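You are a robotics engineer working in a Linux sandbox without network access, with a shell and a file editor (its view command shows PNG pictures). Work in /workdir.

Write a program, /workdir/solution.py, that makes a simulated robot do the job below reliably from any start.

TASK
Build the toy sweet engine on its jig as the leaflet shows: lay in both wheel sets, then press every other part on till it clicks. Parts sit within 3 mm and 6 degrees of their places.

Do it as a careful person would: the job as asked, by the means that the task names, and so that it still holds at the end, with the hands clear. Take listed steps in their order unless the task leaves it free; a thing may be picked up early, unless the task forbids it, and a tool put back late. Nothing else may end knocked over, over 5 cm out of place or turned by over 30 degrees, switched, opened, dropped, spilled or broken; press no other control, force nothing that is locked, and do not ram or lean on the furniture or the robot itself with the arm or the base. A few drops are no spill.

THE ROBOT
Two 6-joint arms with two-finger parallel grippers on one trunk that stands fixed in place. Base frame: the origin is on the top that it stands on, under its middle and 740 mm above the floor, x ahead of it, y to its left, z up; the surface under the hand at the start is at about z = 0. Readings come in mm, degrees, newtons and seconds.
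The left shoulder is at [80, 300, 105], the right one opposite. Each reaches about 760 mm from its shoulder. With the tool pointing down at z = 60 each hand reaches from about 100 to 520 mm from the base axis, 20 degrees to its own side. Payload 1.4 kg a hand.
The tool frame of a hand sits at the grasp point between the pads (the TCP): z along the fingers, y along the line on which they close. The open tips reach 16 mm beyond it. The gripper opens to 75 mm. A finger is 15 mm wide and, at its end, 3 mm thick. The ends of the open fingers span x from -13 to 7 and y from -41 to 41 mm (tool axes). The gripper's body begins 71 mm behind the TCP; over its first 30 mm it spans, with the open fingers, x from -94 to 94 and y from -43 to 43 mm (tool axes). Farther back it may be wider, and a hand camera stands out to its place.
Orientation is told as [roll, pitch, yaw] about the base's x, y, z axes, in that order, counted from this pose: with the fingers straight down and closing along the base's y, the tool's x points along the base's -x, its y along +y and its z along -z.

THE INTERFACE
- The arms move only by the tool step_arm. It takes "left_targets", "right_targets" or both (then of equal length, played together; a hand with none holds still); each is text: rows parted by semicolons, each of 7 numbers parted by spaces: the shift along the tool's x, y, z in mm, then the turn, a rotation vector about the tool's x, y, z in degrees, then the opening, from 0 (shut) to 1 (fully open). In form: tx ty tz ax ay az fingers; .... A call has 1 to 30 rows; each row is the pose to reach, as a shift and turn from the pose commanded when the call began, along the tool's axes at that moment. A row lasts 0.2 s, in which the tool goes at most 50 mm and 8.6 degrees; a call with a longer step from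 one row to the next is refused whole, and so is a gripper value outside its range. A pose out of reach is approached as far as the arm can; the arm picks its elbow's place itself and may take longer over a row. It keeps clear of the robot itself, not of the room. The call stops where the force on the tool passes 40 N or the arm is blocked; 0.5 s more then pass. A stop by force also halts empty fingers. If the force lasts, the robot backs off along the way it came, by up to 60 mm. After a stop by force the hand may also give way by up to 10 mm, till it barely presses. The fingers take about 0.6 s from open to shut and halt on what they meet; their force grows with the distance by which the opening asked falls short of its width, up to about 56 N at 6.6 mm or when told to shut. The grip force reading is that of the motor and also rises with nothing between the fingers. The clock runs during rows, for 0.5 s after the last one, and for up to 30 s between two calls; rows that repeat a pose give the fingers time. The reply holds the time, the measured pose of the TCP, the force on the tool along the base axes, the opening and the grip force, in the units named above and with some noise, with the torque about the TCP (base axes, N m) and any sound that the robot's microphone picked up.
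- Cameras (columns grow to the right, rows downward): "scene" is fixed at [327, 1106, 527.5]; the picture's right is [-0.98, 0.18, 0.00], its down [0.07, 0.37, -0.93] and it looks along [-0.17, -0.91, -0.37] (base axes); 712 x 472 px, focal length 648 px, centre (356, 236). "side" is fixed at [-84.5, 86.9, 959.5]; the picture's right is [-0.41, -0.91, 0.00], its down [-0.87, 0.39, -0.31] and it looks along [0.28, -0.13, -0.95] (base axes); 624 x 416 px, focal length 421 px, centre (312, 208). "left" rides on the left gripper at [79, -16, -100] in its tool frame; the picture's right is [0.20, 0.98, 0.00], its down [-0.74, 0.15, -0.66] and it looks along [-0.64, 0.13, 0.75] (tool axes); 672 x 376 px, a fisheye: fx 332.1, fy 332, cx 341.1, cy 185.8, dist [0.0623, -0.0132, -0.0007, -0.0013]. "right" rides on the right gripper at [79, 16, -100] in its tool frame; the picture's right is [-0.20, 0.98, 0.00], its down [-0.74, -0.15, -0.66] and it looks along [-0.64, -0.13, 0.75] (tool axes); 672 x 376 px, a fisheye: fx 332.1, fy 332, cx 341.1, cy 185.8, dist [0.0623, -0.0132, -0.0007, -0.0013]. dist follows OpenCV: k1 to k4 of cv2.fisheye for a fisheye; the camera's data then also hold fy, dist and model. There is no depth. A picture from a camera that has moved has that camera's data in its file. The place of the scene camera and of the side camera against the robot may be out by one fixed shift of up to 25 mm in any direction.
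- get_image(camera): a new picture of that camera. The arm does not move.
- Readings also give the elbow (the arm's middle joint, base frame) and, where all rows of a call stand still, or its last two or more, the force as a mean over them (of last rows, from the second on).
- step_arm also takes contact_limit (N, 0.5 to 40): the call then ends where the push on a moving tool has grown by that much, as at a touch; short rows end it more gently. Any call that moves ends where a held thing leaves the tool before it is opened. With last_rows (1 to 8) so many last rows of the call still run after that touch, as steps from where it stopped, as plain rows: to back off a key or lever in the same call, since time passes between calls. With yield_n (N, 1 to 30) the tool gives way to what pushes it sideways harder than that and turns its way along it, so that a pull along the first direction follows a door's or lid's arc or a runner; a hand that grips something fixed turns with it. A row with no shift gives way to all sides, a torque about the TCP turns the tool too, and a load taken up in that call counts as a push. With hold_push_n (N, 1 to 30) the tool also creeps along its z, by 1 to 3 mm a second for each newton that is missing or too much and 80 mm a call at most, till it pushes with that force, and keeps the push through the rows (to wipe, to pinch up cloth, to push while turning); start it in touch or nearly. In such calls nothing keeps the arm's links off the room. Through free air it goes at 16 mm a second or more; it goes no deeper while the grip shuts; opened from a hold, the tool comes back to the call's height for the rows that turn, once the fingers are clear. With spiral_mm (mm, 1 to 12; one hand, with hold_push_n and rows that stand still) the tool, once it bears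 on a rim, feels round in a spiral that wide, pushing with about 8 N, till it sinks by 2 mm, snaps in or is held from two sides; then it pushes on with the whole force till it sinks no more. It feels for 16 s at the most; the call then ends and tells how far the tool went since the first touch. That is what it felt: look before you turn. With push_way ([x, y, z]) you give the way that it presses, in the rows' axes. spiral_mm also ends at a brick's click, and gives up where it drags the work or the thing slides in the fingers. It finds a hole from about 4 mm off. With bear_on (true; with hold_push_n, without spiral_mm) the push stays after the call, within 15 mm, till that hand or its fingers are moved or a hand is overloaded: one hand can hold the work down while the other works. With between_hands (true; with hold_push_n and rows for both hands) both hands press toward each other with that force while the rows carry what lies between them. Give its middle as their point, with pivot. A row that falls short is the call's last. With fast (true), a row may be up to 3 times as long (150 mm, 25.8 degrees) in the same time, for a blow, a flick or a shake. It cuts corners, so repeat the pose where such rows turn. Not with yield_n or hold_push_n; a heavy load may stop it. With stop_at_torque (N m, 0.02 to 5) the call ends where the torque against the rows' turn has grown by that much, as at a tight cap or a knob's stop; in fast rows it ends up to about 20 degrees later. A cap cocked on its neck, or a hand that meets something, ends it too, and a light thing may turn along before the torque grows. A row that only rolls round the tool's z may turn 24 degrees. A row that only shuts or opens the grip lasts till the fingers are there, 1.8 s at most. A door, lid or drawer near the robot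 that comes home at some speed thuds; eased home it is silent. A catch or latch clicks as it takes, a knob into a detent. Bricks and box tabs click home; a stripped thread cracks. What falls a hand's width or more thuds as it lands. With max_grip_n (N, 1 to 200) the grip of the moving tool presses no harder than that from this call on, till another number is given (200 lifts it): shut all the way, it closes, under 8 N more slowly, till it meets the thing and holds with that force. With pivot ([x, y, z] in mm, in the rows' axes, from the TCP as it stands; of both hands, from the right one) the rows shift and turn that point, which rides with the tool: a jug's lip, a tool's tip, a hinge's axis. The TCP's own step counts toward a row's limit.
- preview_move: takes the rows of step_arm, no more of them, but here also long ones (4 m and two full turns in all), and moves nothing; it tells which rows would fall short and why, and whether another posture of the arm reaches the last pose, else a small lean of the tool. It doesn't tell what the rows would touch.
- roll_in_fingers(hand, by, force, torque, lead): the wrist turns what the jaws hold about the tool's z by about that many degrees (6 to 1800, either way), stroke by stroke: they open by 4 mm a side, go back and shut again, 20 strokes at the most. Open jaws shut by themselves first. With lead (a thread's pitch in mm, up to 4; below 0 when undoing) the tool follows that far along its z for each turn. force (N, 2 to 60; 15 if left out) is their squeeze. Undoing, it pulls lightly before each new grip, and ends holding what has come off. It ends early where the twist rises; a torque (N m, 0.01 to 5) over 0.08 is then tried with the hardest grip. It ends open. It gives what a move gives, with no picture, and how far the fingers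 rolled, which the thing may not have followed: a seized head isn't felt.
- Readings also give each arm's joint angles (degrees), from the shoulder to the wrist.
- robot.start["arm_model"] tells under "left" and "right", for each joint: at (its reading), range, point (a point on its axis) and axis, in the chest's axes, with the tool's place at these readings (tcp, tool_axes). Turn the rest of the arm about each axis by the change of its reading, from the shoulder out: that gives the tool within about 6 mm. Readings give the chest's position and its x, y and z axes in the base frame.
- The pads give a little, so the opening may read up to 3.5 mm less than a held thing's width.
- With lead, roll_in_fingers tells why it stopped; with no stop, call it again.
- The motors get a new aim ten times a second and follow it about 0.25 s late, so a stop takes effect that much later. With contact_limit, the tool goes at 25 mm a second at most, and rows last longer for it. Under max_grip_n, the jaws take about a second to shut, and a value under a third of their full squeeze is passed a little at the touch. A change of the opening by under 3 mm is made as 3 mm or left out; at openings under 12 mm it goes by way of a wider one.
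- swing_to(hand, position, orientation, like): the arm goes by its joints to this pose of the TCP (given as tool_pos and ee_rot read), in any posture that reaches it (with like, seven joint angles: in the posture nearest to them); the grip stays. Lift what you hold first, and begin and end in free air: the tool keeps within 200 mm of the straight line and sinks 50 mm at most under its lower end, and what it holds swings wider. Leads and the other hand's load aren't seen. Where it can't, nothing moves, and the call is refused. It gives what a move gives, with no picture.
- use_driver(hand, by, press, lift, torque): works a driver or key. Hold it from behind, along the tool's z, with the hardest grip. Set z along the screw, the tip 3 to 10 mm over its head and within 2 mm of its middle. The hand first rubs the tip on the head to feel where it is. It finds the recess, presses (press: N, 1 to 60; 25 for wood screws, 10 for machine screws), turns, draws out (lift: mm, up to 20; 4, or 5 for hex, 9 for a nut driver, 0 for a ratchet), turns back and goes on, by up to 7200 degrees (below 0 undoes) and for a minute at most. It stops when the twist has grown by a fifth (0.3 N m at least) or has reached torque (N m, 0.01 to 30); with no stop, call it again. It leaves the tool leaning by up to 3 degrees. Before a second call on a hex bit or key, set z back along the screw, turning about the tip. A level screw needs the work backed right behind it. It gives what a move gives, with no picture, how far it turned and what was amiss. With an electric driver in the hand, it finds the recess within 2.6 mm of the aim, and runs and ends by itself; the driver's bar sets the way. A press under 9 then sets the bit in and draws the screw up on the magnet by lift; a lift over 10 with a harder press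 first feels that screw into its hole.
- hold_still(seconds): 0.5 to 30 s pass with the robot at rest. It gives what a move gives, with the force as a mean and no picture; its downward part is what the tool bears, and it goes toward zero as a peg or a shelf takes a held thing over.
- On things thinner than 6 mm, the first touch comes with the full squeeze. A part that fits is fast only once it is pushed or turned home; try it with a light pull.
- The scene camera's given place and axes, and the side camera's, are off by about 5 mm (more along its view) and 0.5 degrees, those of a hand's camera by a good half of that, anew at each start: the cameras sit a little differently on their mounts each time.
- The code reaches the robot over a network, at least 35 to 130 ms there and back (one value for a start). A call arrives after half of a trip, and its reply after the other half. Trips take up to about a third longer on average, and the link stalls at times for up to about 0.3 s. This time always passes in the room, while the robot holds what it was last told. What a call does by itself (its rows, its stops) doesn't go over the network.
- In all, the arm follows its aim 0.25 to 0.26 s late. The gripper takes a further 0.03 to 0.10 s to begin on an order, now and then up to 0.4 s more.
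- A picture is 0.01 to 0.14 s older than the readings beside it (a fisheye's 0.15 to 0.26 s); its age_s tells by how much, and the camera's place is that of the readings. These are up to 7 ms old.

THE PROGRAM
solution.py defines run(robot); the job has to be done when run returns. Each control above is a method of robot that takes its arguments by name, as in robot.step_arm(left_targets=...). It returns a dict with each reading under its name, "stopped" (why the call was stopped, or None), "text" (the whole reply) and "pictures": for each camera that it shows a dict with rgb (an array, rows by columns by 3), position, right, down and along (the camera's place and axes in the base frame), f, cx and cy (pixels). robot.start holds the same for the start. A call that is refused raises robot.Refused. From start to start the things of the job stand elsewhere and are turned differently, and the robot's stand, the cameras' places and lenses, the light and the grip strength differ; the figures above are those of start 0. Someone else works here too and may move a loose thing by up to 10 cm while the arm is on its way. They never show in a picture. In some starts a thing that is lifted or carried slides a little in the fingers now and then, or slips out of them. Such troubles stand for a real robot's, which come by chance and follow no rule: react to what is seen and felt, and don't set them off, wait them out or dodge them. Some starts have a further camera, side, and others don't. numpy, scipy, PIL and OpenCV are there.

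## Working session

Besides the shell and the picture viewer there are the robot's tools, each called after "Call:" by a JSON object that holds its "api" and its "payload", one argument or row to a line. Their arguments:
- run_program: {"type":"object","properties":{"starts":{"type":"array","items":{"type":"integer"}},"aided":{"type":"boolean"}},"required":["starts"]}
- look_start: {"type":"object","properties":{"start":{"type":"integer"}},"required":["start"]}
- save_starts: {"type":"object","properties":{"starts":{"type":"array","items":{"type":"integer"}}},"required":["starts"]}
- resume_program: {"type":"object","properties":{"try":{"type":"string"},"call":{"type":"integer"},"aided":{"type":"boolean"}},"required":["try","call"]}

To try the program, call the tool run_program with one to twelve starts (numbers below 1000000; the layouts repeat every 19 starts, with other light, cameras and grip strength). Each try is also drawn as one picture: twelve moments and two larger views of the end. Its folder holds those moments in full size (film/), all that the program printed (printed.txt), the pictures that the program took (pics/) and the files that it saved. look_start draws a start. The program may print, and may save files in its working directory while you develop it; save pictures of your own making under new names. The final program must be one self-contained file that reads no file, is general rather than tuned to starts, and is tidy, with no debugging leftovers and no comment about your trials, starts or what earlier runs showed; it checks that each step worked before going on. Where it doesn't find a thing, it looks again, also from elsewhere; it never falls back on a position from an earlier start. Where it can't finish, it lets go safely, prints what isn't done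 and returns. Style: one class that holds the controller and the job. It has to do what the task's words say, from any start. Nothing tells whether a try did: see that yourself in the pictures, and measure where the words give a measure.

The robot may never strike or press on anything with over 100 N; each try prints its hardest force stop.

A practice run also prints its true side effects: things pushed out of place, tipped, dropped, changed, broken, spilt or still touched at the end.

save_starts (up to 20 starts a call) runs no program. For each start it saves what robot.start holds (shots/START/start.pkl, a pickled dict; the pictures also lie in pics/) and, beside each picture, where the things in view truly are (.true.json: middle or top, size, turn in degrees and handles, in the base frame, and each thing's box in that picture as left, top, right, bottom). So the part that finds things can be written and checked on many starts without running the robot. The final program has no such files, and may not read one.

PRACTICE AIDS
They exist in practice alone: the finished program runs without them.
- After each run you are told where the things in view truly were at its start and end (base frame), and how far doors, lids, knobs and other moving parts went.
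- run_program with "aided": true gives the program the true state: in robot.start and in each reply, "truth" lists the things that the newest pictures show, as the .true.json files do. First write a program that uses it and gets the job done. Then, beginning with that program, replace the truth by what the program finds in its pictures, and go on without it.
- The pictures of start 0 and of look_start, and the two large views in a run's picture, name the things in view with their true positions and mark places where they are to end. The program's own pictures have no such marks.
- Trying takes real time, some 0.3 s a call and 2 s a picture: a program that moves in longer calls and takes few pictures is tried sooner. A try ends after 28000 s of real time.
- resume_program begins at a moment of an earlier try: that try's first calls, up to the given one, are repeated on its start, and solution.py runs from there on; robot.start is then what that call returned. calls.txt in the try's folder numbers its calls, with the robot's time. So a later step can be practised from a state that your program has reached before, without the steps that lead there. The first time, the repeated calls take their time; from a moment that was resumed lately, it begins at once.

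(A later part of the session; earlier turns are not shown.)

View /workdir/runs/024_start106/film.png

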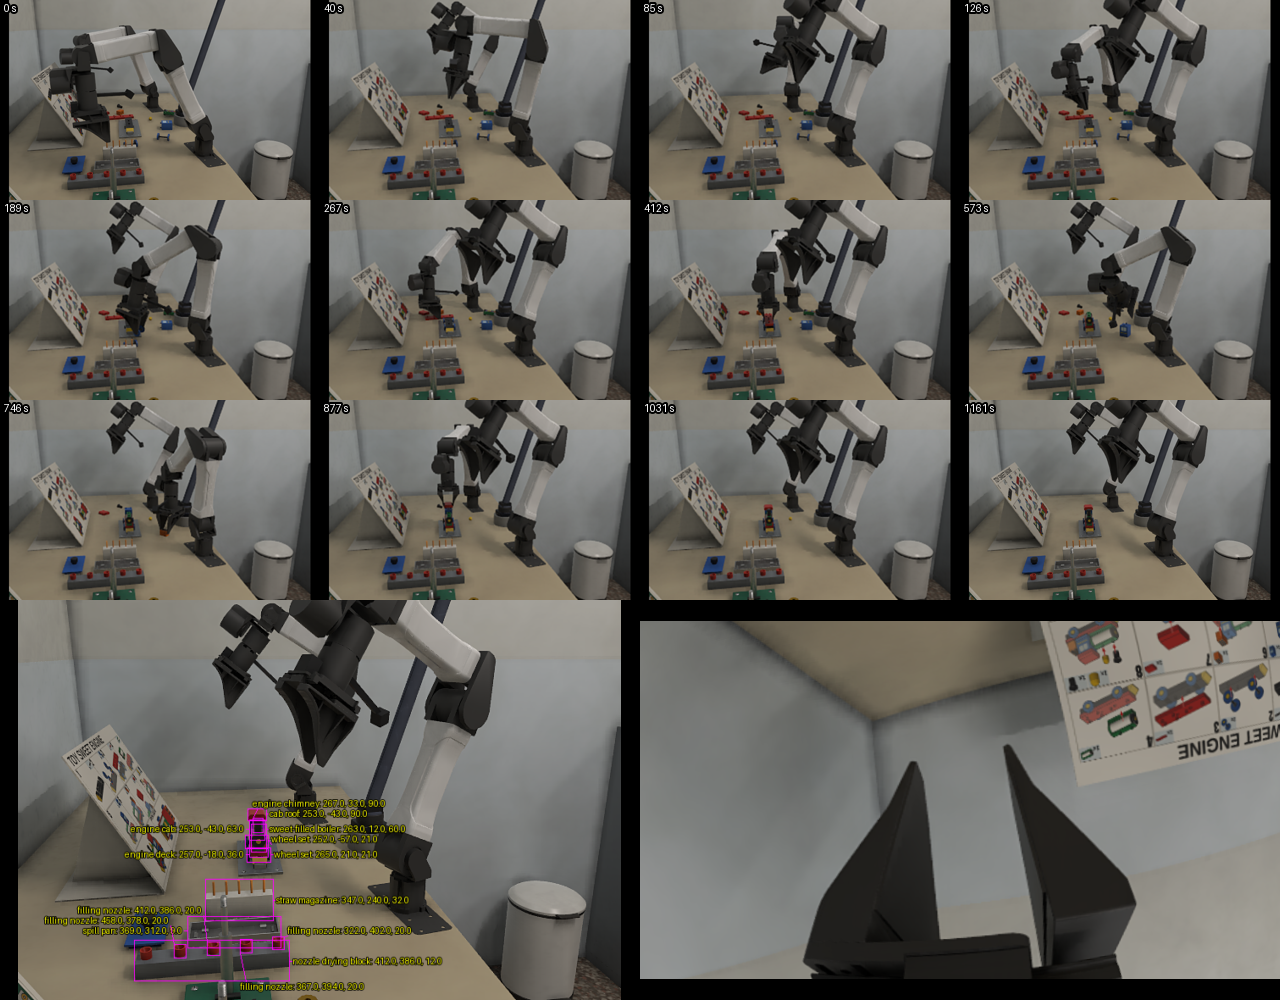

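```bash
cd /workdir && cp solution.py tmp/sol_v6.py && ls runs/024_start106 && head -c 1500 runs/024_start106/calls.txt && cat src/f_motion.py src/g_plan.py
```

```text
calls.txt
film
film.png
pics
printed.txt
solution.py
1 0.1 s get_image
2 3.2 s step_arm
3 3.2 s get_image
4 6.3 s step_arm
5 7.1 s step_arm
6 7.9 s step_arm
7 8.1 s preview_move
8 11.7 s step_arm
9 11.7 s get_image
10 13.0 s preview_move
11 14.8 s step_arm
12 14.8 s get_image
13 17.5 s preview_move
14 19.3 s step_arm
15 19.4 s get_image
16 21.0 s preview_move
17 26.6 s step_arm
18 30.0 s step_arm
19 30.1 s get_image
20 34.0 s preview_move
21 36.0 s step_arm
22 36.0 s get_image
23 39.6 s preview_move
24 41.4 s step_arm
25 41.5 s get_image
26 42.5 s preview_move
27 48.1 s step_arm
28 50.1 s step_arm
29 50.2 s get_image
30 54.9 s step_arm
31 55.8 s step_arm
32 55.9 s preview_move
33 59.6 s step_arm
34 59.7 s get_image
35 62.0 s preview_move
36 63.8 s step_arm
37 63.8 s get_image
38 66.8 s preview_move
39 68.5 s step_arm
40 68.6 s get_image
41 72.7 s preview_move
42 78.3 s step_arm
43 81.9 s step_arm
44 82.0 s get_image
45 84.7 s preview_move
46 86.7 s step_arm
47 86.8 s get_image
48 89.4 s preview_move
49 91.2 s step_arm
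50 91.2 s get_image
51 94.3 s preview_move
52 100.0 s step_arm
53 102.9 s step_arm
54 103.0 s get_image
55 106.2 s preview_move
56 108.4 s step_arm
57 108.5 s get_image
58 112.9 s step_arm
59 113.6 s preview_move
60 118.2 s step_arm
61 118.2 s get_image
62 118.9 s preview_move
63 124.5 s step_arm
64 125.5 s step_arm
65 125.6 s get_image
66 126.3 s preview_move
67 131.9 s step_arm
68 135.9 s step_arm
69 136.0 s get_image
70 136.6 s preview_move
71 142.2 s step_arm
72 144.9 s step_arm
73 145.7 s step_arm
74 145.8 s     # ------------------------------------------------------------ moving

    def rows(self, hand, aims):
        """Rows that take the commanded pose through joint postures."""
        arm = self.arms[hand]
        steps = untwist(inv(forward(arm.aim)) @ forward(np.array(aims)))
        for before, step in zip(steps[:, 3:], steps[1:, 3:]):
            if norm(step - before) > 180:
                step *= 1 - 360 / norm(step)
        return ";".join(" ".join(f"{value:.3f}" for value in (*step, arm.opening)) for step in steps)

    @staticmethod
    def subdivide(start, postures, length, angle):
        """Postures along straight lines in joint space, no farther apart than given."""
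        path = []
        for q in postures:
            step = untwist(inv(forward(start)) @ forward(start + (q - start) * 0.05)) * 20
            count = int(max(norm(step[:3]) / length, norm(step[3:]) / angle)) + 1
            path += list(start + (q - start) * (np.arange(count)[:, None] + 1) / count)
            start = q
        return path

    def drag(self, hand, q, way=0):
        """How far ahead the joints must be commanded to move one way (1), the other (-1) or to rest (0)."""
        return (drag_terms(q, way) * self.arms[hand].friction).sum(1)

    def send(self, hand, aims, **options):
        """Commands postures, one row each, and takes in the readings. Gives whether all rows were done."""
        arm, aims = self.arms[hand], self.subdivide(self.arms[hand].aim, aims, 36, 7)
        while aims:
            batch, aims = aims[:25], aims[25:]
            reply = self.robot.step_arm(**{hand + "_targets": self.rows(hand, batch)}, **options)
            q, passed = backward(inv(shoulder(hand)) @ self.tool_reading(reply, hand)), [arm.q]
            cut_short = bool(reply["stopped"]) or any("reach" in key for key in reply)
            for aim in batch:
                passed.append(np.clip(passed[-1], aim - FRICTION, aim + FRICTION))
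            wide = np.ptp(passed, axis=0) > 1
            self.note_joints(hand, q, [] if cut_short else [np.where(wide, p + q - passed[-1], q) for p in passed[1:]])
            arm.aim, arm.gap, arm.force = q if cut_short else batch[-1], reply[hand + "_finger_gap"], reply[hand + "_force"]
            self.clicks += "snap" in str(reply.get("heard"))
            if cut_short:
                self.recover_command(hand, reply)
                return False
        return True

    def recover_command(self, hand, reply):
        """A stop leaves the commanded pose uncertain; this makes it the pose of the reply."""
        with suppress(self.robot.Refused):
            self.robot.swing_to(hand=hand, position=reply[hand + "_tool_pos"], orientation=reply[hand + "_ee_rot"],
                                like=reply[hand + "_joint angles"])

    def glide(self, hand, postures, speed=30):
        """Moves through postures at so many mm a row, each joint commanded ahead by its drag, and learns that drag."""
        arm = self.arms[hand]
        path = np.array(self.subdivide(arm.q, postures, speed, speed / 5))
        way, run, aims = np.zeros(6), np.zeros(6), []
        for q, step in zip(path, np.diff(path, axis=0, prepend=[arm.q])):
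            way, run = np.clip(way + step / 0.12, -1, 1), np.where(run * step < 0, 0, run) + step
            aims.append(q + self.drag(hand, q, way))
        if not self.send(hand, aims + aims[-1:]):
            return False
        terms, surprise = drag_terms(arm.q, way), np.clip(path[-1] - arm.q, -0.8, 0.8)
        for joint in np.flatnonzero(np.abs(run) > 1.2):
            spread = arm.friction_spread[joint]
            gain = spread @ terms[joint] / (terms[joint] @ spread @ terms[joint] + 0.2 ** 2)
            arm.friction[joint] += gain * surprise[joint]
            spread += np.diag([0.02, 0, 0, 0.02]) ** 2 - np.outer(gain, terms[joint] @ spread)
        return True

    def relax(self, hand):
        """Takes all push off a hand without moving it."""
        arm = self.arms[hand]
        self.send(hand, self.subdivide(arm.aim, [arm.q + self.drag(hand, arm.q)], 10, 2))

    def set_gap(self, hand, gap, **options):
        self.arms[hand].opening = float(np.clip(gap / 75, 0, 1))
        self.send(hand, [self.arms[hand].aim] * 2, **options)

    def allowed(self, hand, postures, margin=0):
        """Whether the robot would follow these postures, with a margin round the last; it knows its own body best."""
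        path = self.subdivide(self.arms[hand].aim, postures, 50, 12)
        path = [path[k] for k in np.unique(np.linspace(0, len(path) - 1, 25).round().astype(int))]
        if margin:
            beside = shift(margin * np.array([1, 0, -1, 0]), margin * np.array([0, 1, 0, -1]), -margin)
            path += list(backward(beside @ forward(path[-1])).clip(JOINT_LOW, JOINT_HIGH))
        try:
            return "fall short" not in self.robot.preview_move(**{hand + "_targets": self.rows(hand, path)})["text"]
        except self.robot.Refused:
            return False

    def held(self, hand):
        return [name for name, thing in self.things.items() if thing.parent == hand]

    def travel(self, hand, goal, space=None, then=()):
        """Goes to a posture over everything on the table; the postures to follow must be allowed too."""
        arm, error = self.arms[hand], self.errors(hand)
        space, stand = space or self.free_space(), shoulder(hand) @ twist(error.stand)
        points = np.vstack([*hand_points(max(arm.gap, 75 * arm.opening)),
                            *[carry(inv(self.tool(hand)) @ self.frame(name), SHAPES[name].points[::25]) for name in self.held(hand)]])
        ends, routes = np.array([arm.q, goal]), []
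        heights = (stand @ forward(ends))[:, 2, 3]
        for level, inward in [(level, inward) for level in (0, 70, 100, 135, 175, 230) for inward in (0, 70)]:
            vias = raised(ends, np.maximum(level - heights, 0), inward * (norm(forward(ends)[:, :2, 3], axis=1) > 270))
            route = [*vias.clip(JOINT_LOW + 1, JOINT_HIGH - 1), goal]
            _, _, wrists, poses = stand @ links(np.array(self.subdivide(arm.q, route, 12, 4)) + error.offset)
            hazard = (crowding(space, poses, points, BODY_MARGINS) + crowding(space, wrists, WRIST, BODY_MARGINS)
                      + 1000 * (carry(poses, points)[..., 2].min(1) < 5))
            away = np.min([norm(poses[:, :2, 3] - poses[k, :2, 3], axis=1) for k in (0, -1)], 0) > 12
            routes.append((np.where(away, hazard, np.minimum(hazard, 3)).sum() + 0.12 * len(poses), route))
        for cost, route in sorted(routes, key=lambda entry: entry[0])[:3]:
            if cost < 1000 and self.allowed(hand, [*route, *then], 2):
                return self.glide(hand, route)
        return False

    def park(self, hand):
        """Folds an arm away. It is left commanded to where it is, as a stop of the other arm would leave it."""
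        arm = self.arms[hand]
        if np.abs(arm.q - PARKED[hand]).max() > 6 and not self.travel(hand, PARKED[hand]):
            self.glide(hand, [raised(arm.q, np.array(120.0), 40).clip(JOINT_LOW + 1, JOINT_HIGH - 1), PARKED[hand]], 20)
        if np.abs(arm.aim - arm.q).max() > 0.25:
            self.send(hand, [arm.q])

    def setback(self, hand, tool, penalty, reason):
        """An error to raise, after which the planner shuns this pose of the tool."""
        if self.held(hand) and self.arms[hand].gap < 4:
            return RuntimeError("it has left the fingers")
        self.arms[hand].avoid.append((tool, penalty))
        return RuntimeError(reason)

    def settle(self, hand, target, weights, tolerance, tries=6):
        """Brings the tool to target(), error weighted in the table's axes, with short pulses on as few joints as will do.
        Gives the number of pulses."""
        arm, boost = self.arms[hand], np.zeros((3, 6))
        for attempt in range(tries + 1):
            tool, goal = self.tool(hand), target()
            level = shift(*goal[:3, 3])
            error = untwist(inv(level) @ goal @ inv(tool) @ level) * weights
            if norm(error) < tolerance or attempt == tries:
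                break
            jacobian = np.array([untwist(inv(level) @ self.tool(hand, q=arm.q + step) @ inv(tool) @ level)
                                 for step in 0.01 * np.eye(6)]).T / 0.01 * np.array(weights)[:, None]
            scatter = (norm(jacobian, axis=0) * PULSE_SCATTER) ** 2
            options = []
            for chosen in lattice(*[(0, 1)] * 6)[1:]:
                step = np.linalg.solve((jacobian * chosen).T @ (jacobian * chosen) + 0.01 * np.eye(6), (jacobian * chosen).T @ error)
                options.append((norm(error - jacobian @ step) ** 2 + scatter @ chosen, step))
            step = min(options, key=lambda entry: entry[0])[1]
            way = np.sign(step.round(2)).astype(int)
            step[0] += self.errors(hand).play[0] * (arm.lag[0] + way[0]) * abs(way[0])
            goal, extra = arm.q + step, way * (arm.stiction + boost[way, range(6)])
            if not self.send(hand, [goal + self.drag(hand, goal, way) + extra] * 2 + [goal + self.drag(hand, goal)]):
                raise self.setback(hand, tool, 6, "the arm is held up")
            short = np.clip((goal - arm.q) * way, -0.4, 0.4)
            boost[way, range(6)] += np.where(short > 0.7 * np.abs(step), 0.12, 0.5 * short)
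            arm.stiction += 0.1 * short
        return attempt

    # ------------------------------------------------------------ planning

    def pose_costs(self, hand, tools, space, gap, stroke=0):
        """What it costs to have the tool at these poses, by the room for the hand and for the joints."""
        q = self.joints_for(hand, tools)
        room, costs = slack(q), np.full(len(tools), np.inf)
        rows = np.flatnonzero((room > 4) & (norm(forward(q)[:, :2, 3], axis=1) > 85))
        fingers, body = hand_points(gap, stroke)
        costs[rows] = (2 * np.exp((4 - room[rows]) / 5) + crowding(space, tools[rows], fingers, FINGER_MARGINS)
                       + crowding(space, tools[rows], body, BODY_MARGINS)
                       + crowding(space, shoulder(hand) @ links(q[rows])[2], WRIST, BODY_MARGINS))
        return np.where(costs < 1000, costs, np.inf)

    def shunned(self, hand, tools):
        """The penalties of poses near those at which something went wrong."""
        return sum(penalty * ((norm(tools[..., :3, 3] - bad[:3, 3], axis=-1) < 30) & (tools[..., :3, 0] @ bad[:3, 0] > 0.97))
                   for bad, penalty in self.arms[hand].avoid)

    def staging_spots(self, radius, space):
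        """Places on the table where a part has room, the roomiest first and none close to another."""
        spots = lattice(np.arange(130, 421, 10), np.arange(-520, 361, 10))
        bare = (space[FINGER_MARGINS[0]] < 0).astype(np.uint8)
        room = MAP_CELL * cv2.distanceTransform(bare, cv2.DIST_L2, 3)[tuple(map_cells(spots).T)]
        chosen = []
        for k in np.argsort(-room):
            if room[k] > radius + 12 and all(norm(spots[k] - spots[j]) > 42 for j in chosen):
                chosen.append(k)
        return spots[chosen], 0.75 * np.exp((radius + 12 - room[chosen]) / 15)

    def plan(self, name):
        """The first move of the cheapest way to the seat: a hand, a hold, and where that takes the part.

        Each hold is a node; holds are linked by the poses on the table at which one leaves the part and
        another takes it."""
        kind, thing, space = PARTS[name], self.things[name], self.free_space([name])
        holds, start, at_seat = holds_of(kind), self.frame(name), self.free_space([name, kind.base])
        faces = sorted({0, thing.face} | ({1} if kind.faces[thing.face][2, 2] < -0.9 else set()))
        rests = {face: [setting_down(kind, kind.faces[face], hold) for hold in holds] for face in faces}

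        def costs(hand, poses, hold, space=space):
            tools = poses @ hold.pose
            return self.pose_costs(hand, tools, space, hold.gap, hold.gap - hold.width) + self.shunned(hand, tools)

        nodes = [(hand, k) for hand in HANDS for k in range(len(holds))]
        starts, seats = start @ symmetries(kind, start), self.frame(kind.base) @ kind.seat @ symmetries(kind, np.eye(4))
        taking, finishing = np.full((len(nodes), len(starts)), np.inf), np.full((len(nodes), len(seats)), np.inf)
        for row, (hand, k) in enumerate(nodes):
            rest, tilt = rests[thing.face][k], tilt_of(holds[k].pose)
            if rest and not rest.lean:
                taking[row] = rest.cost + 0.5 * holds[k].rank + costs(hand, starts, holds[k])
            if tilt < 31 and holds[k].rank < kind.seating_grips:
                finishing[row] = 0.08 * tilt + holds[k].rank + costs(hand, seats, holds[k], at_seat)
        onward, goals = finishing.min(1), [(None, seats[k]) for k in finishing.argmin(1)]
        if (taking.min(1) + onward).min() > REGRASP_COST:
            spots, crowded = self.staging_spots(kind.shape.radius, space)
            crowded += norm(spots - start[:2, 3], axis=1) / 1000
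            places = (shift(*spots.T)[:, None] @ turn("z", np.arange(0, 360, 15))).reshape(-1, 4, 4)
            stages = {face: np.full((len(nodes), len(places)), np.inf, np.float32) for face in faces}
            for face in faces:
                for row, (hand, k) in enumerate(nodes):
                    turning = sum(rests[other][k] is not None for other in faces) > 1
                    if rests[face][k] and (turning or k % 3 == 0 or np.isfinite(onward[row])):
                        stages[face][row] = (rests[face][k].cost + np.repeat(crowded, 24)
                                             + costs(hand, places @ rests[face][k].pose, holds[k]))
            for face in faces * 4:
                level = np.array([rests[face][k] is not None and not rests[face][k].lean for _, k in nodes])
                remaining = (stages[face][level] + onward[level, None]).min(0, initial=np.inf)
                order = len(symmetries(kind, kind.faces[face]))
                remaining = np.tile(remaining.reshape(len(spots), order, 24 // order).min(1), order).ravel()
                totals = stages[face] + remaining + REGRASP_COST
                for row in np.flatnonzero(totals.min(1, initial=np.inf) < onward):
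                    best = totals[row].argmin()
                    onward[row], goals[row] = totals[row, best], (face, places[best] @ rests[face][nodes[row][1]].pose)
        totals = taking + onward[:, None]
        if not np.isfinite(totals.min()):
            return None
        row, variant = np.unravel_index(totals.argmin(), totals.shape)
        thing.rest = thing.rest @ inv(start) @ starts[variant]
        (hand, k), (face, pose) = nodes[row], goals[row]
        return Record(name=name, hand=hand, hold=holds[k], face=face, pose=pose, cost=totals.min())

    def reaches(self, hand, tool, gap, margin):
        """Whether the robot's check against its own body lets the hand come down to a pose, with room to spare."""
        self.park(OTHER[hand])
        q, self.arms[hand].opening = self.joints_for(hand, tool), gap / 75
        return self.allowed(hand, [PARKED[hand] * (0, 1, 1, 1, 1, 1), raised(q, np.array(60.0)), q], margin)

    def choose(self, name):
        """The best move that the robot lets pass."""
        tight = []
        for _ in range(40):
            move = self.plan(name)
            if move is None or move.cost > HOPELESS:
                break
            for tool in (self.frame(name) @ move.hold.pose, move.pose @ move.hold.pose):
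                if not any(np.allclose(tool, other) for other in tight) and not self.reaches(move.hand, tool, move.hold.gap, 9):
                    tight.append(tool)
                    self.arms[move.hand].avoid.append((tool, 3 if self.reaches(move.hand, tool, move.hold.gap, 4) else HOPELESS))
                    break
            else:
                return move
        return None

    def shoves(self, name):
        """Pushes with shut fingers that bring a part to where the hands have more room: (hand, start, end), the best first."""
        pose, middle, space = self.frame(name), self.middle(name)[:2], self.free_space([name])
        corners, ways = carry(pose, SHAPES[name].corners), turn("z", np.arange(0, 360, 15))[:, :2, 0]
        sides = ConvexHull(corners[:, :2] - middle).equations
        contacts = middle - ways / (ways @ sides[:, :2].T / sides[:, 2]).max(1, keepdims=True)
        steps = shift(*np.multiply.outer(ways.T, SHOVE_STATIONS))
        upright = (steps[:, 1:, None] @ shift(*middle, 18) @ turn("z", np.arange(0, 360, 30)) @ DOWN).reshape(-1, 4, 4)
        cramped = np.min([self.pose_costs(hand, upright, space, 50, 25) for hand in HANDS], 0)
        cramped = cramped.reshape(len(ways), -1, 2, 6).min(2).clip(0, 10).mean(2)
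        rubbing = crowding(space, (shift(z=9) @ steps[:, 1:] @ pose).reshape(-1, 4, 4), SHAPES[name].points[::10], FINGER_MARGINS)
        outcomes = 2 * cramped + rubbing.reshape(len(ways), -1).clip(0, 10).cumsum(1) + 0.01 * SHOVE_STATIONS[1:]
        yaw, pitch, roll, height = lattice(np.arange(0, 360, 30), (-40, -20, 0, 20, 40), (-20, 0, 20),
                                           [h for h in (4, 9, 14) if h < corners[:, 2].max() - 5]).T
        tools = turn("z", yaw) @ turn("y", pitch) @ turn("x", roll) @ DOWN @ shift(-1, 0, -16)
        tools = shift(z=height - carry(tools, hand_points(0)[0])[..., 2].min(1)) @ tools
        paths, options = (shift(*contacts.T)[:, None] @ steps)[:, :, None] @ tools, []
        for hand in HANDS:
            costs = np.stack([self.pose_costs(hand, paths[:, k].reshape(-1, 4, 4), space if k else self.free_space(), 3)
                              .reshape(len(ways), -1) for k in range(len(SHOVE_STATIONS))], 1)
            costs = np.maximum.accumulate(costs, 1)[:, 1:] + outcomes[..., None] + 0.03 * tilt_of(tools) + 0.1 * height
            costs += self.shunned(hand, paths[:, :1])
            options += [(costs[way, far, k], hand, paths[way, 0, k], paths[way, far + 1, k])
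                        for (way, k), far in np.ndenumerate(costs.argmin(1)) if costs[way, far, k] < HOPELESS]
        return [option[1:] for option in sorted(options, key=lambda option: option[0])]

    def viewpoints(self, hand, target, distance, space):
        """Postures that show a point well, each with its cost and the camera's bearing."""
        mount = self.arms[hand].mount
        sight = np.array([-np.sin(np.radians(24)), -mount[1, 3] / distance, np.cos(np.radians(24))])
        yaw, pitch, roll = lattice(np.arange(0, 360, 15), (-30, -15, 0, 15), (-25, 0, 25)).T
        tools = shift(*target) @ turn("z", yaw) @ turn("y", pitch) @ turn("x", roll) @ DOWN @ shift(*-(mount[:3, 3] + distance * sight))
        costs = self.pose_costs(hand, tools, space, 75) + 0.02 * tilt_of(tools) + crowding(space, tools, hand_points(75)[0], BODY_MARGINS)
        return self.joints_for(hand, tools), costs, yaw

    def inspect(self, hand, target, count, wanted=(), distance=200, until=lambda view: False):
        """Looks at a point from several sides; gives the views."""
        self.park(OTHER[hand])
        space, views = self.free_space(), []
        postures, costs, bearings = self.viewpoints(hand, target, distance, space)
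        costs += 0.004 * np.abs(postures - self.arms[hand].q).max(1)
        for _ in range(count + 2):
            best = costs.argmin()
            if len(views) == count or costs[best] > 100 or (views and until(views[-1])):
                break
            if self.travel(hand, postures[best], space):
                views.append(self.look(hand, wanted, target))
                self.carve(views[-1])
            costs += 4 * np.exp(-((bearings - bearings[best] + 180) % 360 - 180) ** 2 / 50 ** 2)
        return views

    def survey(self):
        """Sweeps both cameras over the table from high up, finds the parts and maps what else stands there.
        An arm swings outward only as far as it has seen the table go on."""
        sweeps = []
        for hand in HANDS:
            arm, side = self.arms[hand], SIDE[hand]
            self.park(OTHER[hand])
            self.park(hand)
            arm.opening = 0.1
            for azimuth, roll, facing in SWEEP:
                posture = np.array([side * azimuth, -12, 97, 84, side * roll, side * facing])
                _, _, wrists, tools = shoulder(hand) @ links(np.array(self.subdivide(arm.q, [posture], 30, 15)))
                space = ceilings(self.walls(), [])
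                cramped = crowding(space, wrists, WRIST, BODY_MARGINS) + crowding(space, tools, hand_points(75)[1], BODY_MARGINS) >= 1
                if (azimuth > 0 and cramped.any()) or not self.allowed(hand, [posture]):
                    continue
                if not self.glide(hand, [posture]):
                    break
                wanted = [name for name in KINDS if name not in self.things or self.things[name].parent is None]
                sweeps.append((self.look(hand, sorted(wanted, key=lambda name: name in self.things)), copy.copy(arm)))
                self.carve(sweeps[-1][0])
            self.glide(hand, [PARKED[hand]])
        return sweeps

    def map_table(self, sweeps):
        """Carves the free space anew from earlier pictures, with the calibration as it now stands."""
        arms, self.votes[:], self.table_seen[:] = dict(self.arms), False, False
        for view, arm in sweeps:
            self.arms[view.hand] = arm
            self.carve(view)
        self.arms = arms
```

```bash
cd /workdir && cat src/a_geometry.py src/c_vision.py
```

```text
"""Builds the toy sweet engine on its jig.

The hand cameras fit edge models of the parts to their pictures. One Kalman filter turns these fits into
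the poses of the parts and into a calibration of both arms. A planner takes each part to its seat, by way
of the table where it has to be stood up, turned or passed to the other arm.

Units are mm, degrees and newtons. Poses are 4 x 4 matrices; the table is the plane z = 0.
"""
import copy
from contextlib import suppress
from types import SimpleNamespace as Record

import cv2
import numpy as np
from numpy.linalg import inv, norm
from scipy.linalg import block_diag
from scipy.ndimage import binary_dilation, binary_opening, label
from scipy.spatial import ConvexHull
from scipy.spatial.transform import Rotation


# ---------------------------------------------------------------- poses

def shift(x=0.0, y=0.0, z=0.0):
    x, y, z = np.broadcast_arrays(x, y, z)
    pose = np.zeros(x.shape + (4, 4)) + np.eye(4)
    pose[..., 0, 3], pose[..., 1, 3], pose[..., 2, 3] = x, y, z
    return pose


def turn(axis, degrees):
    angle, i, j = np.radians(degrees), ("xyz".index(axis) + 1) % 3, ("xyz".index(axis) + 2) % 3
    pose = np.zeros(np.shape(angle) + (4, 4)) + np.eye(4)
    pose[..., i, i] = pose[..., j, j] = np.cos(angle)
    pose[..., j, i], pose[..., i, j] = np.sin(angle), -np.sin(angle)
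    return pose


def twist(step):
    """The pose made of a shift and a rotation vector."""
    step = np.asarray(step, float)
    pose = shift(step[..., 0], step[..., 1], step[..., 2])
    rotation = Rotation.from_rotvec(np.radians(step[..., 3:].reshape(-1, 3)))
    pose[..., :3, :3] = rotation.as_matrix().reshape(step.shape[:-1] + (3, 3))
    return pose


def untwist(pose):
    vector = Rotation.from_matrix(pose[..., :3, :3].reshape(-1, 3, 3)).as_rotvec(degrees=True)
    return np.concatenate([pose[..., :3, 3], vector.reshape(pose.shape[:-2] + (3,))], -1)


def carry(pose, points):
    """Points as seen from outside the pose; many poses give one set of points each."""
    origin = pose[:3, 3] if pose.ndim == 2 else pose[..., None, :3, 3]
    return points @ np.swapaxes(pose[..., :3, :3], -1, -2) + origin


def lattice(*axes):
    return np.stack(np.meshgrid(*axes, indexing="ij"), -1).reshape(-1, len(axes)).astype(float)


# ---------------------------------------------------------------- the arms

HANDS = ("left", "right")
SIDE = {"left": 1, "right": -1}
OTHER = {"left": "right", "right": "left"}
PARKED = {hand: np.array([15.0 * SIDE[hand], -25, 85, 85, 0, 0]) for hand in HANDS}
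UPPER_ARM, FOREARM, ELBOW_BEND, WRIST_DROP = 264.0, 252.24, 13.76, 74.0
DOWN = turn("y", 180)
GRIPPER = DOWN @ shift(44, 0, 166.3)
JOINT_LOW = np.array([-140, -60, 28, -88, -88, -118.0])
JOINT_HIGH = np.array([140, 110, 168, 88, 88, 118.0])
GAIN = np.array([1.4, 1.4, 1.4, 0.175, 0.175, 0.175])  # N m for each degree that a joint trails its command
FRICTION = np.array([0.45, 0.45, 0.45, 0.8, 0.8, 0.8])
PLAY = np.array([0.17, 1.5, 1.5, 1.5, 1.5, 2])  # half the travel over which a joint's play changes sides

# What may be wrong with an arm's readings: six numbers each, as prior mean and spread.
ARM_ERRORS = {
    "offset": (np.zeros(6), [0.6, 0.6, 0.6, 3, 2.5, 3]),
    "flex": ([0, 0.06, 0.04, 0.5, 0.7, 0.15], [0.001, 0.05, 0.08, 0.4, 0.5, 0.3]),
    "play": ([0.16, 0, 0, 0.1, 0.1, 0.3], [0.06, 0.03, 0.03, 0.1, 0.1, 0.2]),
    "wander": (np.zeros(6), [0.06, 0.06, 0.06, 0.2, 0.2, 0.3]),
    "stand": ([0, 0, 0, 0, -0.8, 0], [30, 10, 10, 0.4, 0.5, 0.001]),
    "camera": (np.zeros(6), [3, 3, 4, 0.3, 0.3, 0.3]),
}


def shoulder(hand):
    return shift(60, 300 * SIDE[hand], 105)


def links(q):
    """Frames of the elbow, the two wrist pivots and the tool, seen from the shoulder."""
    elbow = turn("z", q[..., 0]) @ shift(20) @ turn("y", q[..., 1]) @ shift(z=UPPER_ARM)
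    pitch = elbow @ turn("y", q[..., 2] - ELBOW_BEND) @ shift(z=FOREARM)
    roll = pitch @ turn("y", q[..., 3] + ELBOW_BEND - 180) @ shift(z=-WRIST_DROP)
    return elbow, pitch, roll, roll @ turn("x", -q[..., 4]) @ turn("z", -q[..., 5]) @ GRIPPER


def forward(q):
    return links(q)[-1]


def backward(tool):
    """Joint angles for a tool pose seen from the shoulder; out of reach gives a straight elbow."""
    wrist = tool @ inv(GRIPPER)
    x, y, z = np.moveaxis(wrist[..., :3, 3], -1, 0)
    azimuth = np.arctan2(y, x)
    m = turn("z", -np.degrees(azimuth)) @ wrist
    pitch = np.arctan2(m[..., 0, 2], m[..., 2, 2])
    out, up = np.hypot(x, y) - 20 + WRIST_DROP * np.sin(pitch), z + WRIST_DROP * np.cos(pitch)
    bend = np.arccos(np.clip((out ** 2 + up ** 2 - UPPER_ARM ** 2 - FOREARM ** 2) / (2 * UPPER_ARM * FOREARM), -1, 1))
    lean = np.arctan2(out, up) - np.arctan2(FOREARM * np.sin(bend), UPPER_ARM + FOREARM * np.cos(bend))
    bend = bend + np.radians(ELBOW_BEND)
    return np.degrees(np.stack([azimuth, lean, bend, (pitch - lean - bend + 2 * np.pi) % (2 * np.pi) - np.pi,
                                np.arcsin(np.clip(m[..., 1, 2], -1, 1)), -np.arctan2(m[..., 1, 0], m[..., 1, 1])], -1))


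def slack(q):
    """How far the joints are from their nearest limit."""
    return np.minimum(q - JOINT_LOW, JOINT_HIGH - q).min(-1)


def shoulder_step(q, depth):
    """The turn of the shoulder that lowers the tool by so much."""
    return np.degrees(depth / (norm(forward(q)[..., :2, 3], axis=-1) - 20))[..., None] * np.eye(6)[1]


def push_lead(q):
    """How far ahead each joint must be commanded for the fingertips to push straight down with one newton."""
    heights = (forward(q + 0.01 * np.eye(7, 6, -1)) @ shift(z=10))[:, 2, 3]
    return (heights[0] - heights[1:]) / np.radians(0.01) / 1000 / GAIN


def raised(q, height, inward=0.0):
    """The posture with the tool higher up; it keeps its orientation as far as the wrist allows."""
    tool = forward(q)
    back = -inward * tool[..., :2, 3] / norm(tool[..., :2, 3], axis=-1, keepdims=True)
    upright = backward(shift(back[..., 0], back[..., 1], height) @ tool)
    upright[..., 2] = np.maximum(upright[..., 2], np.minimum(q[..., 2], JOINT_LOW[2] + 2))
    swung = q - shoulder_step(q, height)
    share = np.clip((np.maximum(q[..., 3], 84) - q[..., 3]) / np.maximum(upright[..., 3] - q[..., 3], 1e-6), 0, 1)
    share = np.where(upright[..., 3] <= 84, 1, share)
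    return swung + share[..., None] * (upright - swung)


def gravity_torque(q):
    elbow, pitch, roll, tool = links(q + 0.01 * np.eye(7, 6, -1))
    heights = [frame[:, 2, 3] for frame in (elbow, pitch, roll, tool @ shift(-35, 0, -85))]
    energy = np.array([1.2, 0.72, 0.62, 0.75]) @ heights * 9.81e-3
    return (energy[0] - energy[1:]) / np.radians(0.01)


def drag_terms(q, way):
    """What a joint's trailing is made of: plain friction, friction under load, sag and a constant."""
    load = gravity_torque(q) / GAIN
    return np.stack(np.broadcast_arrays(way, way * np.abs(load), load, 1), -1)


def hand_points(gap, stroke=0):
    """Points on the fingers, and points on the rest of the hand, in the tool frame.
    With a stroke, the fingers fill the room that they cross in closing by so much."""
    levels = [(16, -4.5, 0, 3), (11, -9.5, 0, 3.8), (6, -14, 0, 4.6), (-2, -21, 0.3, 6), (-11, -29.5, 0.7, 7.6),
              (-23, -40, 1.4, 12.5), (-35, -50, 2.1, 17.5)]
    fingers = [(x, side * (gap / 2 + y), z) for z, back, inner, outer in levels for side in (-1, 1)
               for x in np.linspace(back, 6.4, 3) for y in (inner - stroke / 2, outer)]
    rail = lattice([-62, -28, 7], [-gap / 2 - 23, 0, gap / 2 + 23], [-50])
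    body = lattice([-94, -45, 10], [-43, -15, 15, 43], [-68, -95])
    camera = np.vstack([lattice([50, 94], [-40, 0, 40], [-80]), lattice([45, 102], [-30, 0, 30], [-115])])
    motors = np.vstack([lattice([-78, -10], [-16, 16], [-130, -170]), lattice([-44], [-36, 36], [-130, -170])])
    return np.array(fingers), np.vstack([rail, body, camera, motors])


# ---------------------------------------------------------------- pictures

def project(lens, points):
    off_axis = np.hypot(points[..., 0], points[..., 1]) + 1e-9
    angle = np.arctan2(off_axis, points[..., 2])
    scale = angle * np.polyval([*lens["dist"][::-1], 1], np.minimum(angle, 1.3) ** 2) / off_axis
    return points[..., :2] * scale[..., None] * (lens["f"], lens["fy"]) + (lens["cx"], lens["cy"])


def rays(lens, pixels):
    flat = (pixels - (lens["cx"], lens["cy"])) / (lens["f"], lens["fy"])
    angle = radius = norm(flat, axis=-1, keepdims=True) + 1e-9
    for _ in range(5):
        angle = radius / np.polyval([*lens["dist"][::-1], 1], angle ** 2)
    return np.concatenate([flat * np.sin(angle) / radius, np.cos(angle)], -1)


def camera_pose(picture):
    u, _, v = np.linalg.svd(np.array([picture["right"], picture["down"], picture["along"]]).T)
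    pose = shift(*picture["position"])
    pose[:3, :3] = u @ v
    return pose


def features(rgb, table):
    """Brightness and two chroma values, all relative to the table; shade changes only the first."""
    red, green, blue = np.moveaxis(np.log((rgb + 12) / (table + 12)), -1, 0)
    return np.stack([(red + green + blue) / 3, 2 * (red - green), 2 * blue - red - green], -1)


PALETTE = features(TINTS, TINTS[TABLE])


def likeness():
    """How well each colour of a model (row) agrees with each label of a pixel (column)."""
    table = np.eye(len(TINTS))
    for colour, labels, credit in ((GREY, [TABLE, BLACK], 0.3), (BLACK, [GREY], 0.6), (WHITE, [GREY, TABLE, BLUE], 1),
                                   (SWEETS, range(GREY, WHITE), 1), (SWEETS, [TABLE], 0.5), (RED_HOLE, [RED, BLACK], 1),
                                   (ORANGE_HOLE, [ORANGE, YELLOW, RED, BLACK], 1), (GREEN_HOLE, [GREEN, BLACK], 1),
                                   (BLUE_HOLE, [BLUE, BLACK], 1), (GREEN, [BLACK], 0.4), (BLUE, [BLACK], 0.4)):
        table[colour, list(labels)] = credit
    return table


LIKENESS = likeness()


def table_colour(rgb, guess):
    """The table is the warmest of the pale surfaces; an earlier estimate gives its chroma at once."""
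    pixels = cv2.blur(rgb, (5, 5))[::4, ::4].reshape(-1, 3)
    pixels = pixels[(pixels.min(1) > 50) & (pixels.max(1) < np.minimum(1.75 * pixels.min(1), 250))]
    if guess is None:
        warmth = pixels[:, 0] / pixels[:, 2]
        guess = np.median(pixels[warmth > np.percentile(warmth, 75)], 0)
    for _ in range(3):
        alike = pixels[norm(features(pixels, guess)[:, 1:], axis=1) < 0.1]
        if len(alike) > 300:
            guess = np.median(alike, 0)
    return guess


def prepare(picture, guess):
    """What the fits need of a picture: colour features, linear light and a label for each pixel."""
    rgb = picture["rgb"].astype(np.float32)
    table = table_colour(rgb, guess)
    smooth = cv2.GaussianBlur(rgb, (0, 0), 0.7)
    hue, saturation, value = cv2.split(cv2.cvtColor((smooth + 4) * TINTS[TABLE] / table, cv2.COLOR_RGB2HSV))
    vivid = np.array([RED, ORANGE, YELLOW, GREEN, BLUE, RED])[np.digitize(hue, (14, 38, 75, 180, 290))]
    labels = np.where(value < 68, BLACK, GREY)
    soft = features(cv2.GaussianBlur(rgb, (0, 0), 1.5), table)
    bare = (np.abs(soft[..., 1]) < 0.08) & (np.abs(soft[..., 2]) < 0.09) & (soft[..., 0] > -0.55)
    labels[bare] = TABLE
    needed = np.where(vivid >= GREEN, 0.6, 1)
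    labels = np.where((saturation > 0.4 * needed) & (saturation * value > 17 * needed), vivid, labels).astype(np.uint8)
    return Record(lens=picture, table=table, features=features(smooth, table), light=(rgb / 140) ** 2.2 * 64,
                  labels=labels, size=np.array(labels.shape[::-1]))


def cast(items, directions):
    """Depth, colour and number of the first item on each ray. Items are (shape, pose in the camera)."""
    depth, colour = np.full(len(directions), np.inf), np.full(len(directions), TABLE)
    owner = np.full(len(directions), -1)
    for number, (model, pose) in enumerate(items):
        eye, local = -pose[:3, 3] @ pose[:3, :3], directions @ pose[:3, :3]
        middles = model.middles - eye
        near = (middles ** 2).sum(1) - (local @ middles.T) ** 2 < model.radii ** 2
        for k in np.flatnonzero(near.any(0)):
            rows, planes = np.flatnonzero(near[:, k]), model.planes[k]
            slope = local[rows] @ planes[:, :3].T + 1e-12
            reach = -(planes[:, :3] @ eye + planes[:, 3]) / slope
            enter, leave = np.where(slope < 0, reach, -np.inf).max(1), np.where(slope > 0, reach, np.inf).min(1)
            hit = (enter > 0) & (enter < leave) & (enter < depth[rows])
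            depth[rows[hit]], colour[rows[hit]], owner[rows[hit]] = enter[hit], model.colours[k], number
    return depth, colour, owner


def outline(view, item, others):
    """The visible edge samples of an item, with the colours expected on both sides."""
    model, pose = item
    sight = -pose[:3, 3] @ pose[:3, :3] - model.points
    a, b = [(normals * sight).sum(1) for normals in model.normals]
    rows = np.flatnonzero((a * b < 0) | (model.sharp & (a > 0) & (b > 0)))
    points = carry(pose, model.points[rows])
    pixels = project(view.lens, points)
    inside = (pixels > 3).all(1) & (pixels < view.size - 4).all(1) & (points[:, 2] > 10)
    rows, points, pixels = rows[inside], points[inside], pixels[inside]
    along = 10 * (project(view.lens, points + 0.1 * model.spans[rows] @ pose[:3, :3].T) - pixels)
    length, distance = norm(along, axis=1) + 1e-9, norm(points, axis=1)
    across = along[:, ::-1] * (1, -1) / length[:, None]
    directions = rays(view.lens, np.vstack([pixels, pixels - 1.2 * across, pixels + 1.2 * across]))
    depth, colour, owner = [x.reshape(3, -1) for x in cast([item, *others], directions)]
    seen = (depth[0] > distance - 0.35) & (owner[1:] == 0).any(0) & ~((owner[1:] > 0) & (depth[1:] < distance - 4)).any(0)
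    weight, cell = np.minimum(length[seen] / 3, 1.5), np.unique(pixels[seen] // 4 @ (1000, 1), return_inverse=True)[1]
    return Record(points=model.points[rows[seen]], across=across[seen], sides=colour[1:, seen],
                  weight=weight / np.maximum(np.bincount(cell, weight)[cell] / 2.5, 1), plain=(colour[1] == colour[2])[seen])


def profiles(image, pixels, across, steps):
    along = across[:, ::-1] * (-1, 1)
    spots = [(pixels + k * along)[:, None] + steps[:, None] * across[:, None] for k in (-1, 0, 1)]
    return sum(cv2.remap(image, s.astype(np.float32), None, cv2.INTER_CUBIC, borderMode=cv2.BORDER_REPLICATE) for s in spots) / 3


def find_edges(view, edge, pixels, reach):
    """For each sample: how far off the picture's edge is, in pixels, and how sure that is (0 to 1)."""
    steps = np.arange(-reach - 2.5, reach + 2.6, 0.5)
    colours, light = profiles(view.features, pixels, edge.across, steps), profiles(view.light, pixels, edge.across, steps)
    change, slope, steps = colours[:, 6:] - colours[:, :-6], norm(light[:, 4:-2] - light[:, 2:-4], axis=2), steps[3:-3]
    before, after = PALETTE[edge.sides]
    contrast = (after - before) / np.maximum(norm(after - before, axis=1), 0.1)[:, None] ** 2
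    merit = np.einsum("nsk,nk->ns", change, contrast)
    merit = np.where(edge.plain[:, None], np.clip(np.abs(change[..., 0]) / 0.25, 0, 1.5), merit.clip(0, 1) + 0.1 * merit.clip(0, 2))
    merit /= 1 + np.minimum(((colours[:, :-6, 1:] - before[:, None, 1:]) ** 2).sum(2),
                            ((colours[:, 6:, 1:] - after[:, None, 1:]) ** 2).sum(2)) / 0.36
    rows = np.arange(len(pixels))
    best = (merit * np.exp(-0.5 * (steps / (1.2 * reach)) ** 2))[:, 2:-2].argmax(1) + 2
    nearby = np.clip(best[:, None] + np.arange(-3, 4), 1, len(steps) - 2)
    top = nearby[rows, slope[rows[:, None], nearby].argmax(1)]
    left, middle, right = (slope[rows, top + k] for k in (-1, 0, 1))
    peak = (middle >= left) & (middle >= right)
    offset = steps[top] + peak * 0.25 * (left - right) / np.minimum(left - 2 * middle + right, -1e-3)
    strength = middle / 12 / (light[rows, top + 3].mean(1).clip(1) / 64) ** 0.55
    return offset, np.clip((merit[rows, best] - 0.15) / 0.22, 0, 1) * np.where(peak, 1, 0.2) * strength.clip(0, 1) ** 2


def align(view, items, others, spread, reach):
    """Moves the items onto the picture's edges, as far as their joint covariance lets them.

    Steps are twists about each item's centre. Gives the new items and, for each, the
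    information matrix and gradient of its edges and the share of them that were found in place."""
    starts = [pose @ shift(*model.centre) for model, pose in items]
    step, stiffness = np.zeros((len(items), 6)), inv(spread)
    reaches = [r for r in (24, 16, 10, 6) if r < 1.5 * reach] + [4, 3, 2]
    for number, reach in enumerate(reaches):
        if number == 0 or reach in (10, 4, 2):
            edges = [outline(view, item, items[:k] + items[k + 1:] + others) for k, item in enumerate(items)]
        terms = []
        for (model, pose), edge in zip(items, edges):
            if len(edge.points) == 0:
                terms.append((np.zeros((0, 6)), np.zeros(0), np.zeros(0)))
                continue
            pixels = project(view.lens, carry(pose, edge.points + 0.01 * np.eye(4, 3, -1)[:, None]))
            gradient = ((pixels[1:] - pixels[0]) * edge.across).sum(2).T / 0.01
            offset, sure = find_edges(view, edge, pixels[0], reach)
            jacobian = np.c_[gradient, np.radians(np.cross(edge.points - model.centre, gradient))]
            terms.append((jacobian, offset, sure * edge.weight * np.where(edge.plain, 0.5 * (reach < 5), 1)))
        change = np.zeros_like(step)
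        for scale in (0.6, 0.6, 0.4, 0.25, 0.25):
            weights = [w / (1 + ((r - j @ c) / (scale * reach)) ** 2) / (0.75 * reach ** 2) for (j, r, w), c in zip(terms, change)]
            information = [j.T @ (j * w[:, None]) for (j, _, _), w in zip(terms, weights)]
            pull = np.array([j.T @ (w * r) for (j, r, _), w in zip(terms, weights)])
            change = np.linalg.solve(block_diag(*information) + stiffness, pull.ravel() - stiffness @ step.ravel()).reshape(-1, 6)
        step += change
        items = [(model, start @ twist(s) @ shift(*-model.centre)) for (model, _), start, s in zip(items, starts, step)]
    fits = []
    for edge, (j, r, w), h, g, c in zip(edges, terms, information, pull, change):
        length = (edge.weight * np.where(edge.plain, 0.15, 1)).sum()
        found = (w * np.where(edge.plain, 0.3, 1) * np.exp(-0.5 * (r - j @ c) ** 2)).sum()
        fits.append(Record(information=h, gradient=g - h @ c, length=length, found=found / (length + 1e-6)))
    return items, fits


def window_round(view, middle, radius, count=700):
    """Rays and labels of pixels that cover a ball given in the camera frame, and the share inside the picture."""
    grid = lattice(*[np.linspace(-1, 1, round((count * 4 / np.pi) ** 0.5))] * 2)
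    side = np.cross(middle, (0, 1, 0.01))
    axes = np.array([side / norm(side), np.cross(middle, side) / norm(np.cross(middle, side))])
    points = middle + radius * grid[norm(grid, axis=1) <= 1] @ axes
    pixels = np.rint(project(view.lens, points)).astype(int)
    inside = (pixels >= 0).all(1) & (pixels < view.size).all(1) & (points[:, 2] > 10)
    labels = view.labels[pixels[:, 1].clip(0, view.size[1] - 1), pixels[:, 0].clip(0, view.size[0] - 1)]
    return Record(rays=points / norm(points, axis=1, keepdims=True), labels=labels, inside=inside)


def overlap(patch, item, behind):
    """How well an item explains a patch, how well the patch bears the item out, and the share of it in sight.
    behind is what cast gives there for all else that is known. Black may be shade, unless the item is all black."""
    depth, colour, owner = cast([item], patch.rays)
    shown, colours = (depth < behind[0]) & patch.inside, item[0].colours
    stray = patch.labels[(behind[1] < BLACK) & ~shown & patch.inside]
    weights = np.select([stray > BLACK, stray == BLACK], [1, 1 if colours.max() == BLACK else 0.2])
    agreeing, area = LIKENESS[colour, patch.labels][shown].sum(), shown.sum() + 1e-6
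    return (agreeing / (area + weights.sum()), agreeing / (area + np.isin(stray, colours[colours > BLACK]).sum()),
            area / max((owner == 0).sum(), 1))


def silhouettes(view, items, margin):
    """A mask of the pixels on or near the items."""
    mask = np.zeros(view.labels.shape, np.uint8)
    for model, pose in items:
        points = carry(pose, model.points)
        if points[:, 2].max() > 10:
            for corners in model.solids:
                middles = (corners[:, None] + corners[None, ::max(1, len(corners) // 8)]).reshape(-1, 3) / 2
                points = carry(pose, np.vstack([corners, middles]))
                if (points[:, 2] > 1).sum() > 2:
                    cv2.fillConvexPoly(mask, cv2.convexHull(np.rint(project(view.lens, points[points[:, 2] > 1])).astype(np.int32)), 1)
    return cv2.dilate(mask, np.ones((2 * margin + 1,) * 2, np.uint8)) > 0


def on_level(camera, direction, height):
    """Where a ray of the camera meets a level plane."""
    direction = camera[:3, :3] @ direction
    return camera[:3, 3] + direction * (height - camera[2, 3]) / min(direction[2], -0.01)


def colour_seeds(view, camera, kind, hidden):
    """Directions of the blobs on the table that have a part's colour and roughly its size."""
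    mask = cv2.morphologyEx(((view.labels == kind.colour) & ~hidden).astype(np.uint8), cv2.MORPH_OPEN, np.ones((3, 3)))
    _, _, stats, centroids = cv2.connectedComponentsWithStats(mask)
    coloured = rays(view.lens, np.argwhere(mask[::2, ::2])[:, ::-1] * 2.0)
    height, seeds = carry(kind.faces[0], kind.key)[2], []
    for area, direction in zip(stats[1:, cv2.CC_STAT_AREA], rays(view.lens, centroids[1:])):
        place = on_level(camera, direction, height)
        distance = norm(place - camera[:3, 3])
        angle = kind.key_radius / distance
        filling = area / (np.pi * (angle * view.lens["f"]) ** 2)
        if distance > 600 or not (-30 < place[0] < 580 and abs(place[1]) < 620 and 0.03 < filling < 1.5):
            continue
        for width in (2, 1.5, 1.25, 1.25):
            middle = coloured[coloured @ direction > np.cos(width * angle)].sum(0) + 1e-6 * direction
            direction = middle / norm(middle)
        if all(direction @ other < np.cos(0.3 * angle) for other in seeds):
            seeds.append(direction)
    return seeds


def rough_poses(view, camera, kind, direction, others):
    """The best few resting poses (merit, face, pose) of a part for a blob, judged by colours alone.
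    A blob with no table round it, such as a drawing on the leaflet, has none."""
    eye, height = inv(camera), carry(kind.faces[0], kind.key)[2]
    radius = 1.2 * norm(kind.shape.corners - kind.key, axis=1).max()
    middle = carry(eye, on_level(camera, direction, height))
    patch = window_round(view, middle, radius + 12, 400)
    ring, expected = patch.inside & (norm(np.cross(patch.rays, middle), axis=1) > radius), cast(others, patch.rays)[1]
    if (ring & (expected == TABLE) & (patch.labels != TABLE)).sum() > 0.6 * ring.sum():
        return []
    patch = window_round(view, middle, radius, 900)
    behind, found = cast(others, patch.rays), []
    for number, face in enumerate(kind.faces):
        key, poses, merits = carry(face, kind.key), [], []
        for yaw in range(0, 360 // (kind.order if abs(face[2, 2]) > 0.99 else 1), 12 if radius > 60 else 20):
            pose = shift(*on_level(camera, direction, key[2])) @ turn("z", yaw) @ shift(*-key) @ face
            depth, colour, _ = cast([(kind.shape, eye @ pose)], patch.rays)
            mine = (colour == kind.colour) & (depth < behind[0]) & patch.inside
            if mine.sum() > 15:
                pose = shift(*on_level(camera, direction, key[2]) - on_level(camera, patch.rays[mine].mean(0), key[2])) @ pose
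            poses.append(pose)
            merits.append(overlap(patch, (kind.shape, eye @ pose), behind)[0])
        peaks = (merits >= np.roll(merits, 1)) & (merits >= np.roll(merits, -1))
        found += [(merits[k], number, poses[k]) for k in np.flatnonzero(peaks)]
    return sorted(found, key=lambda entry: -entry[0])[:6]
```

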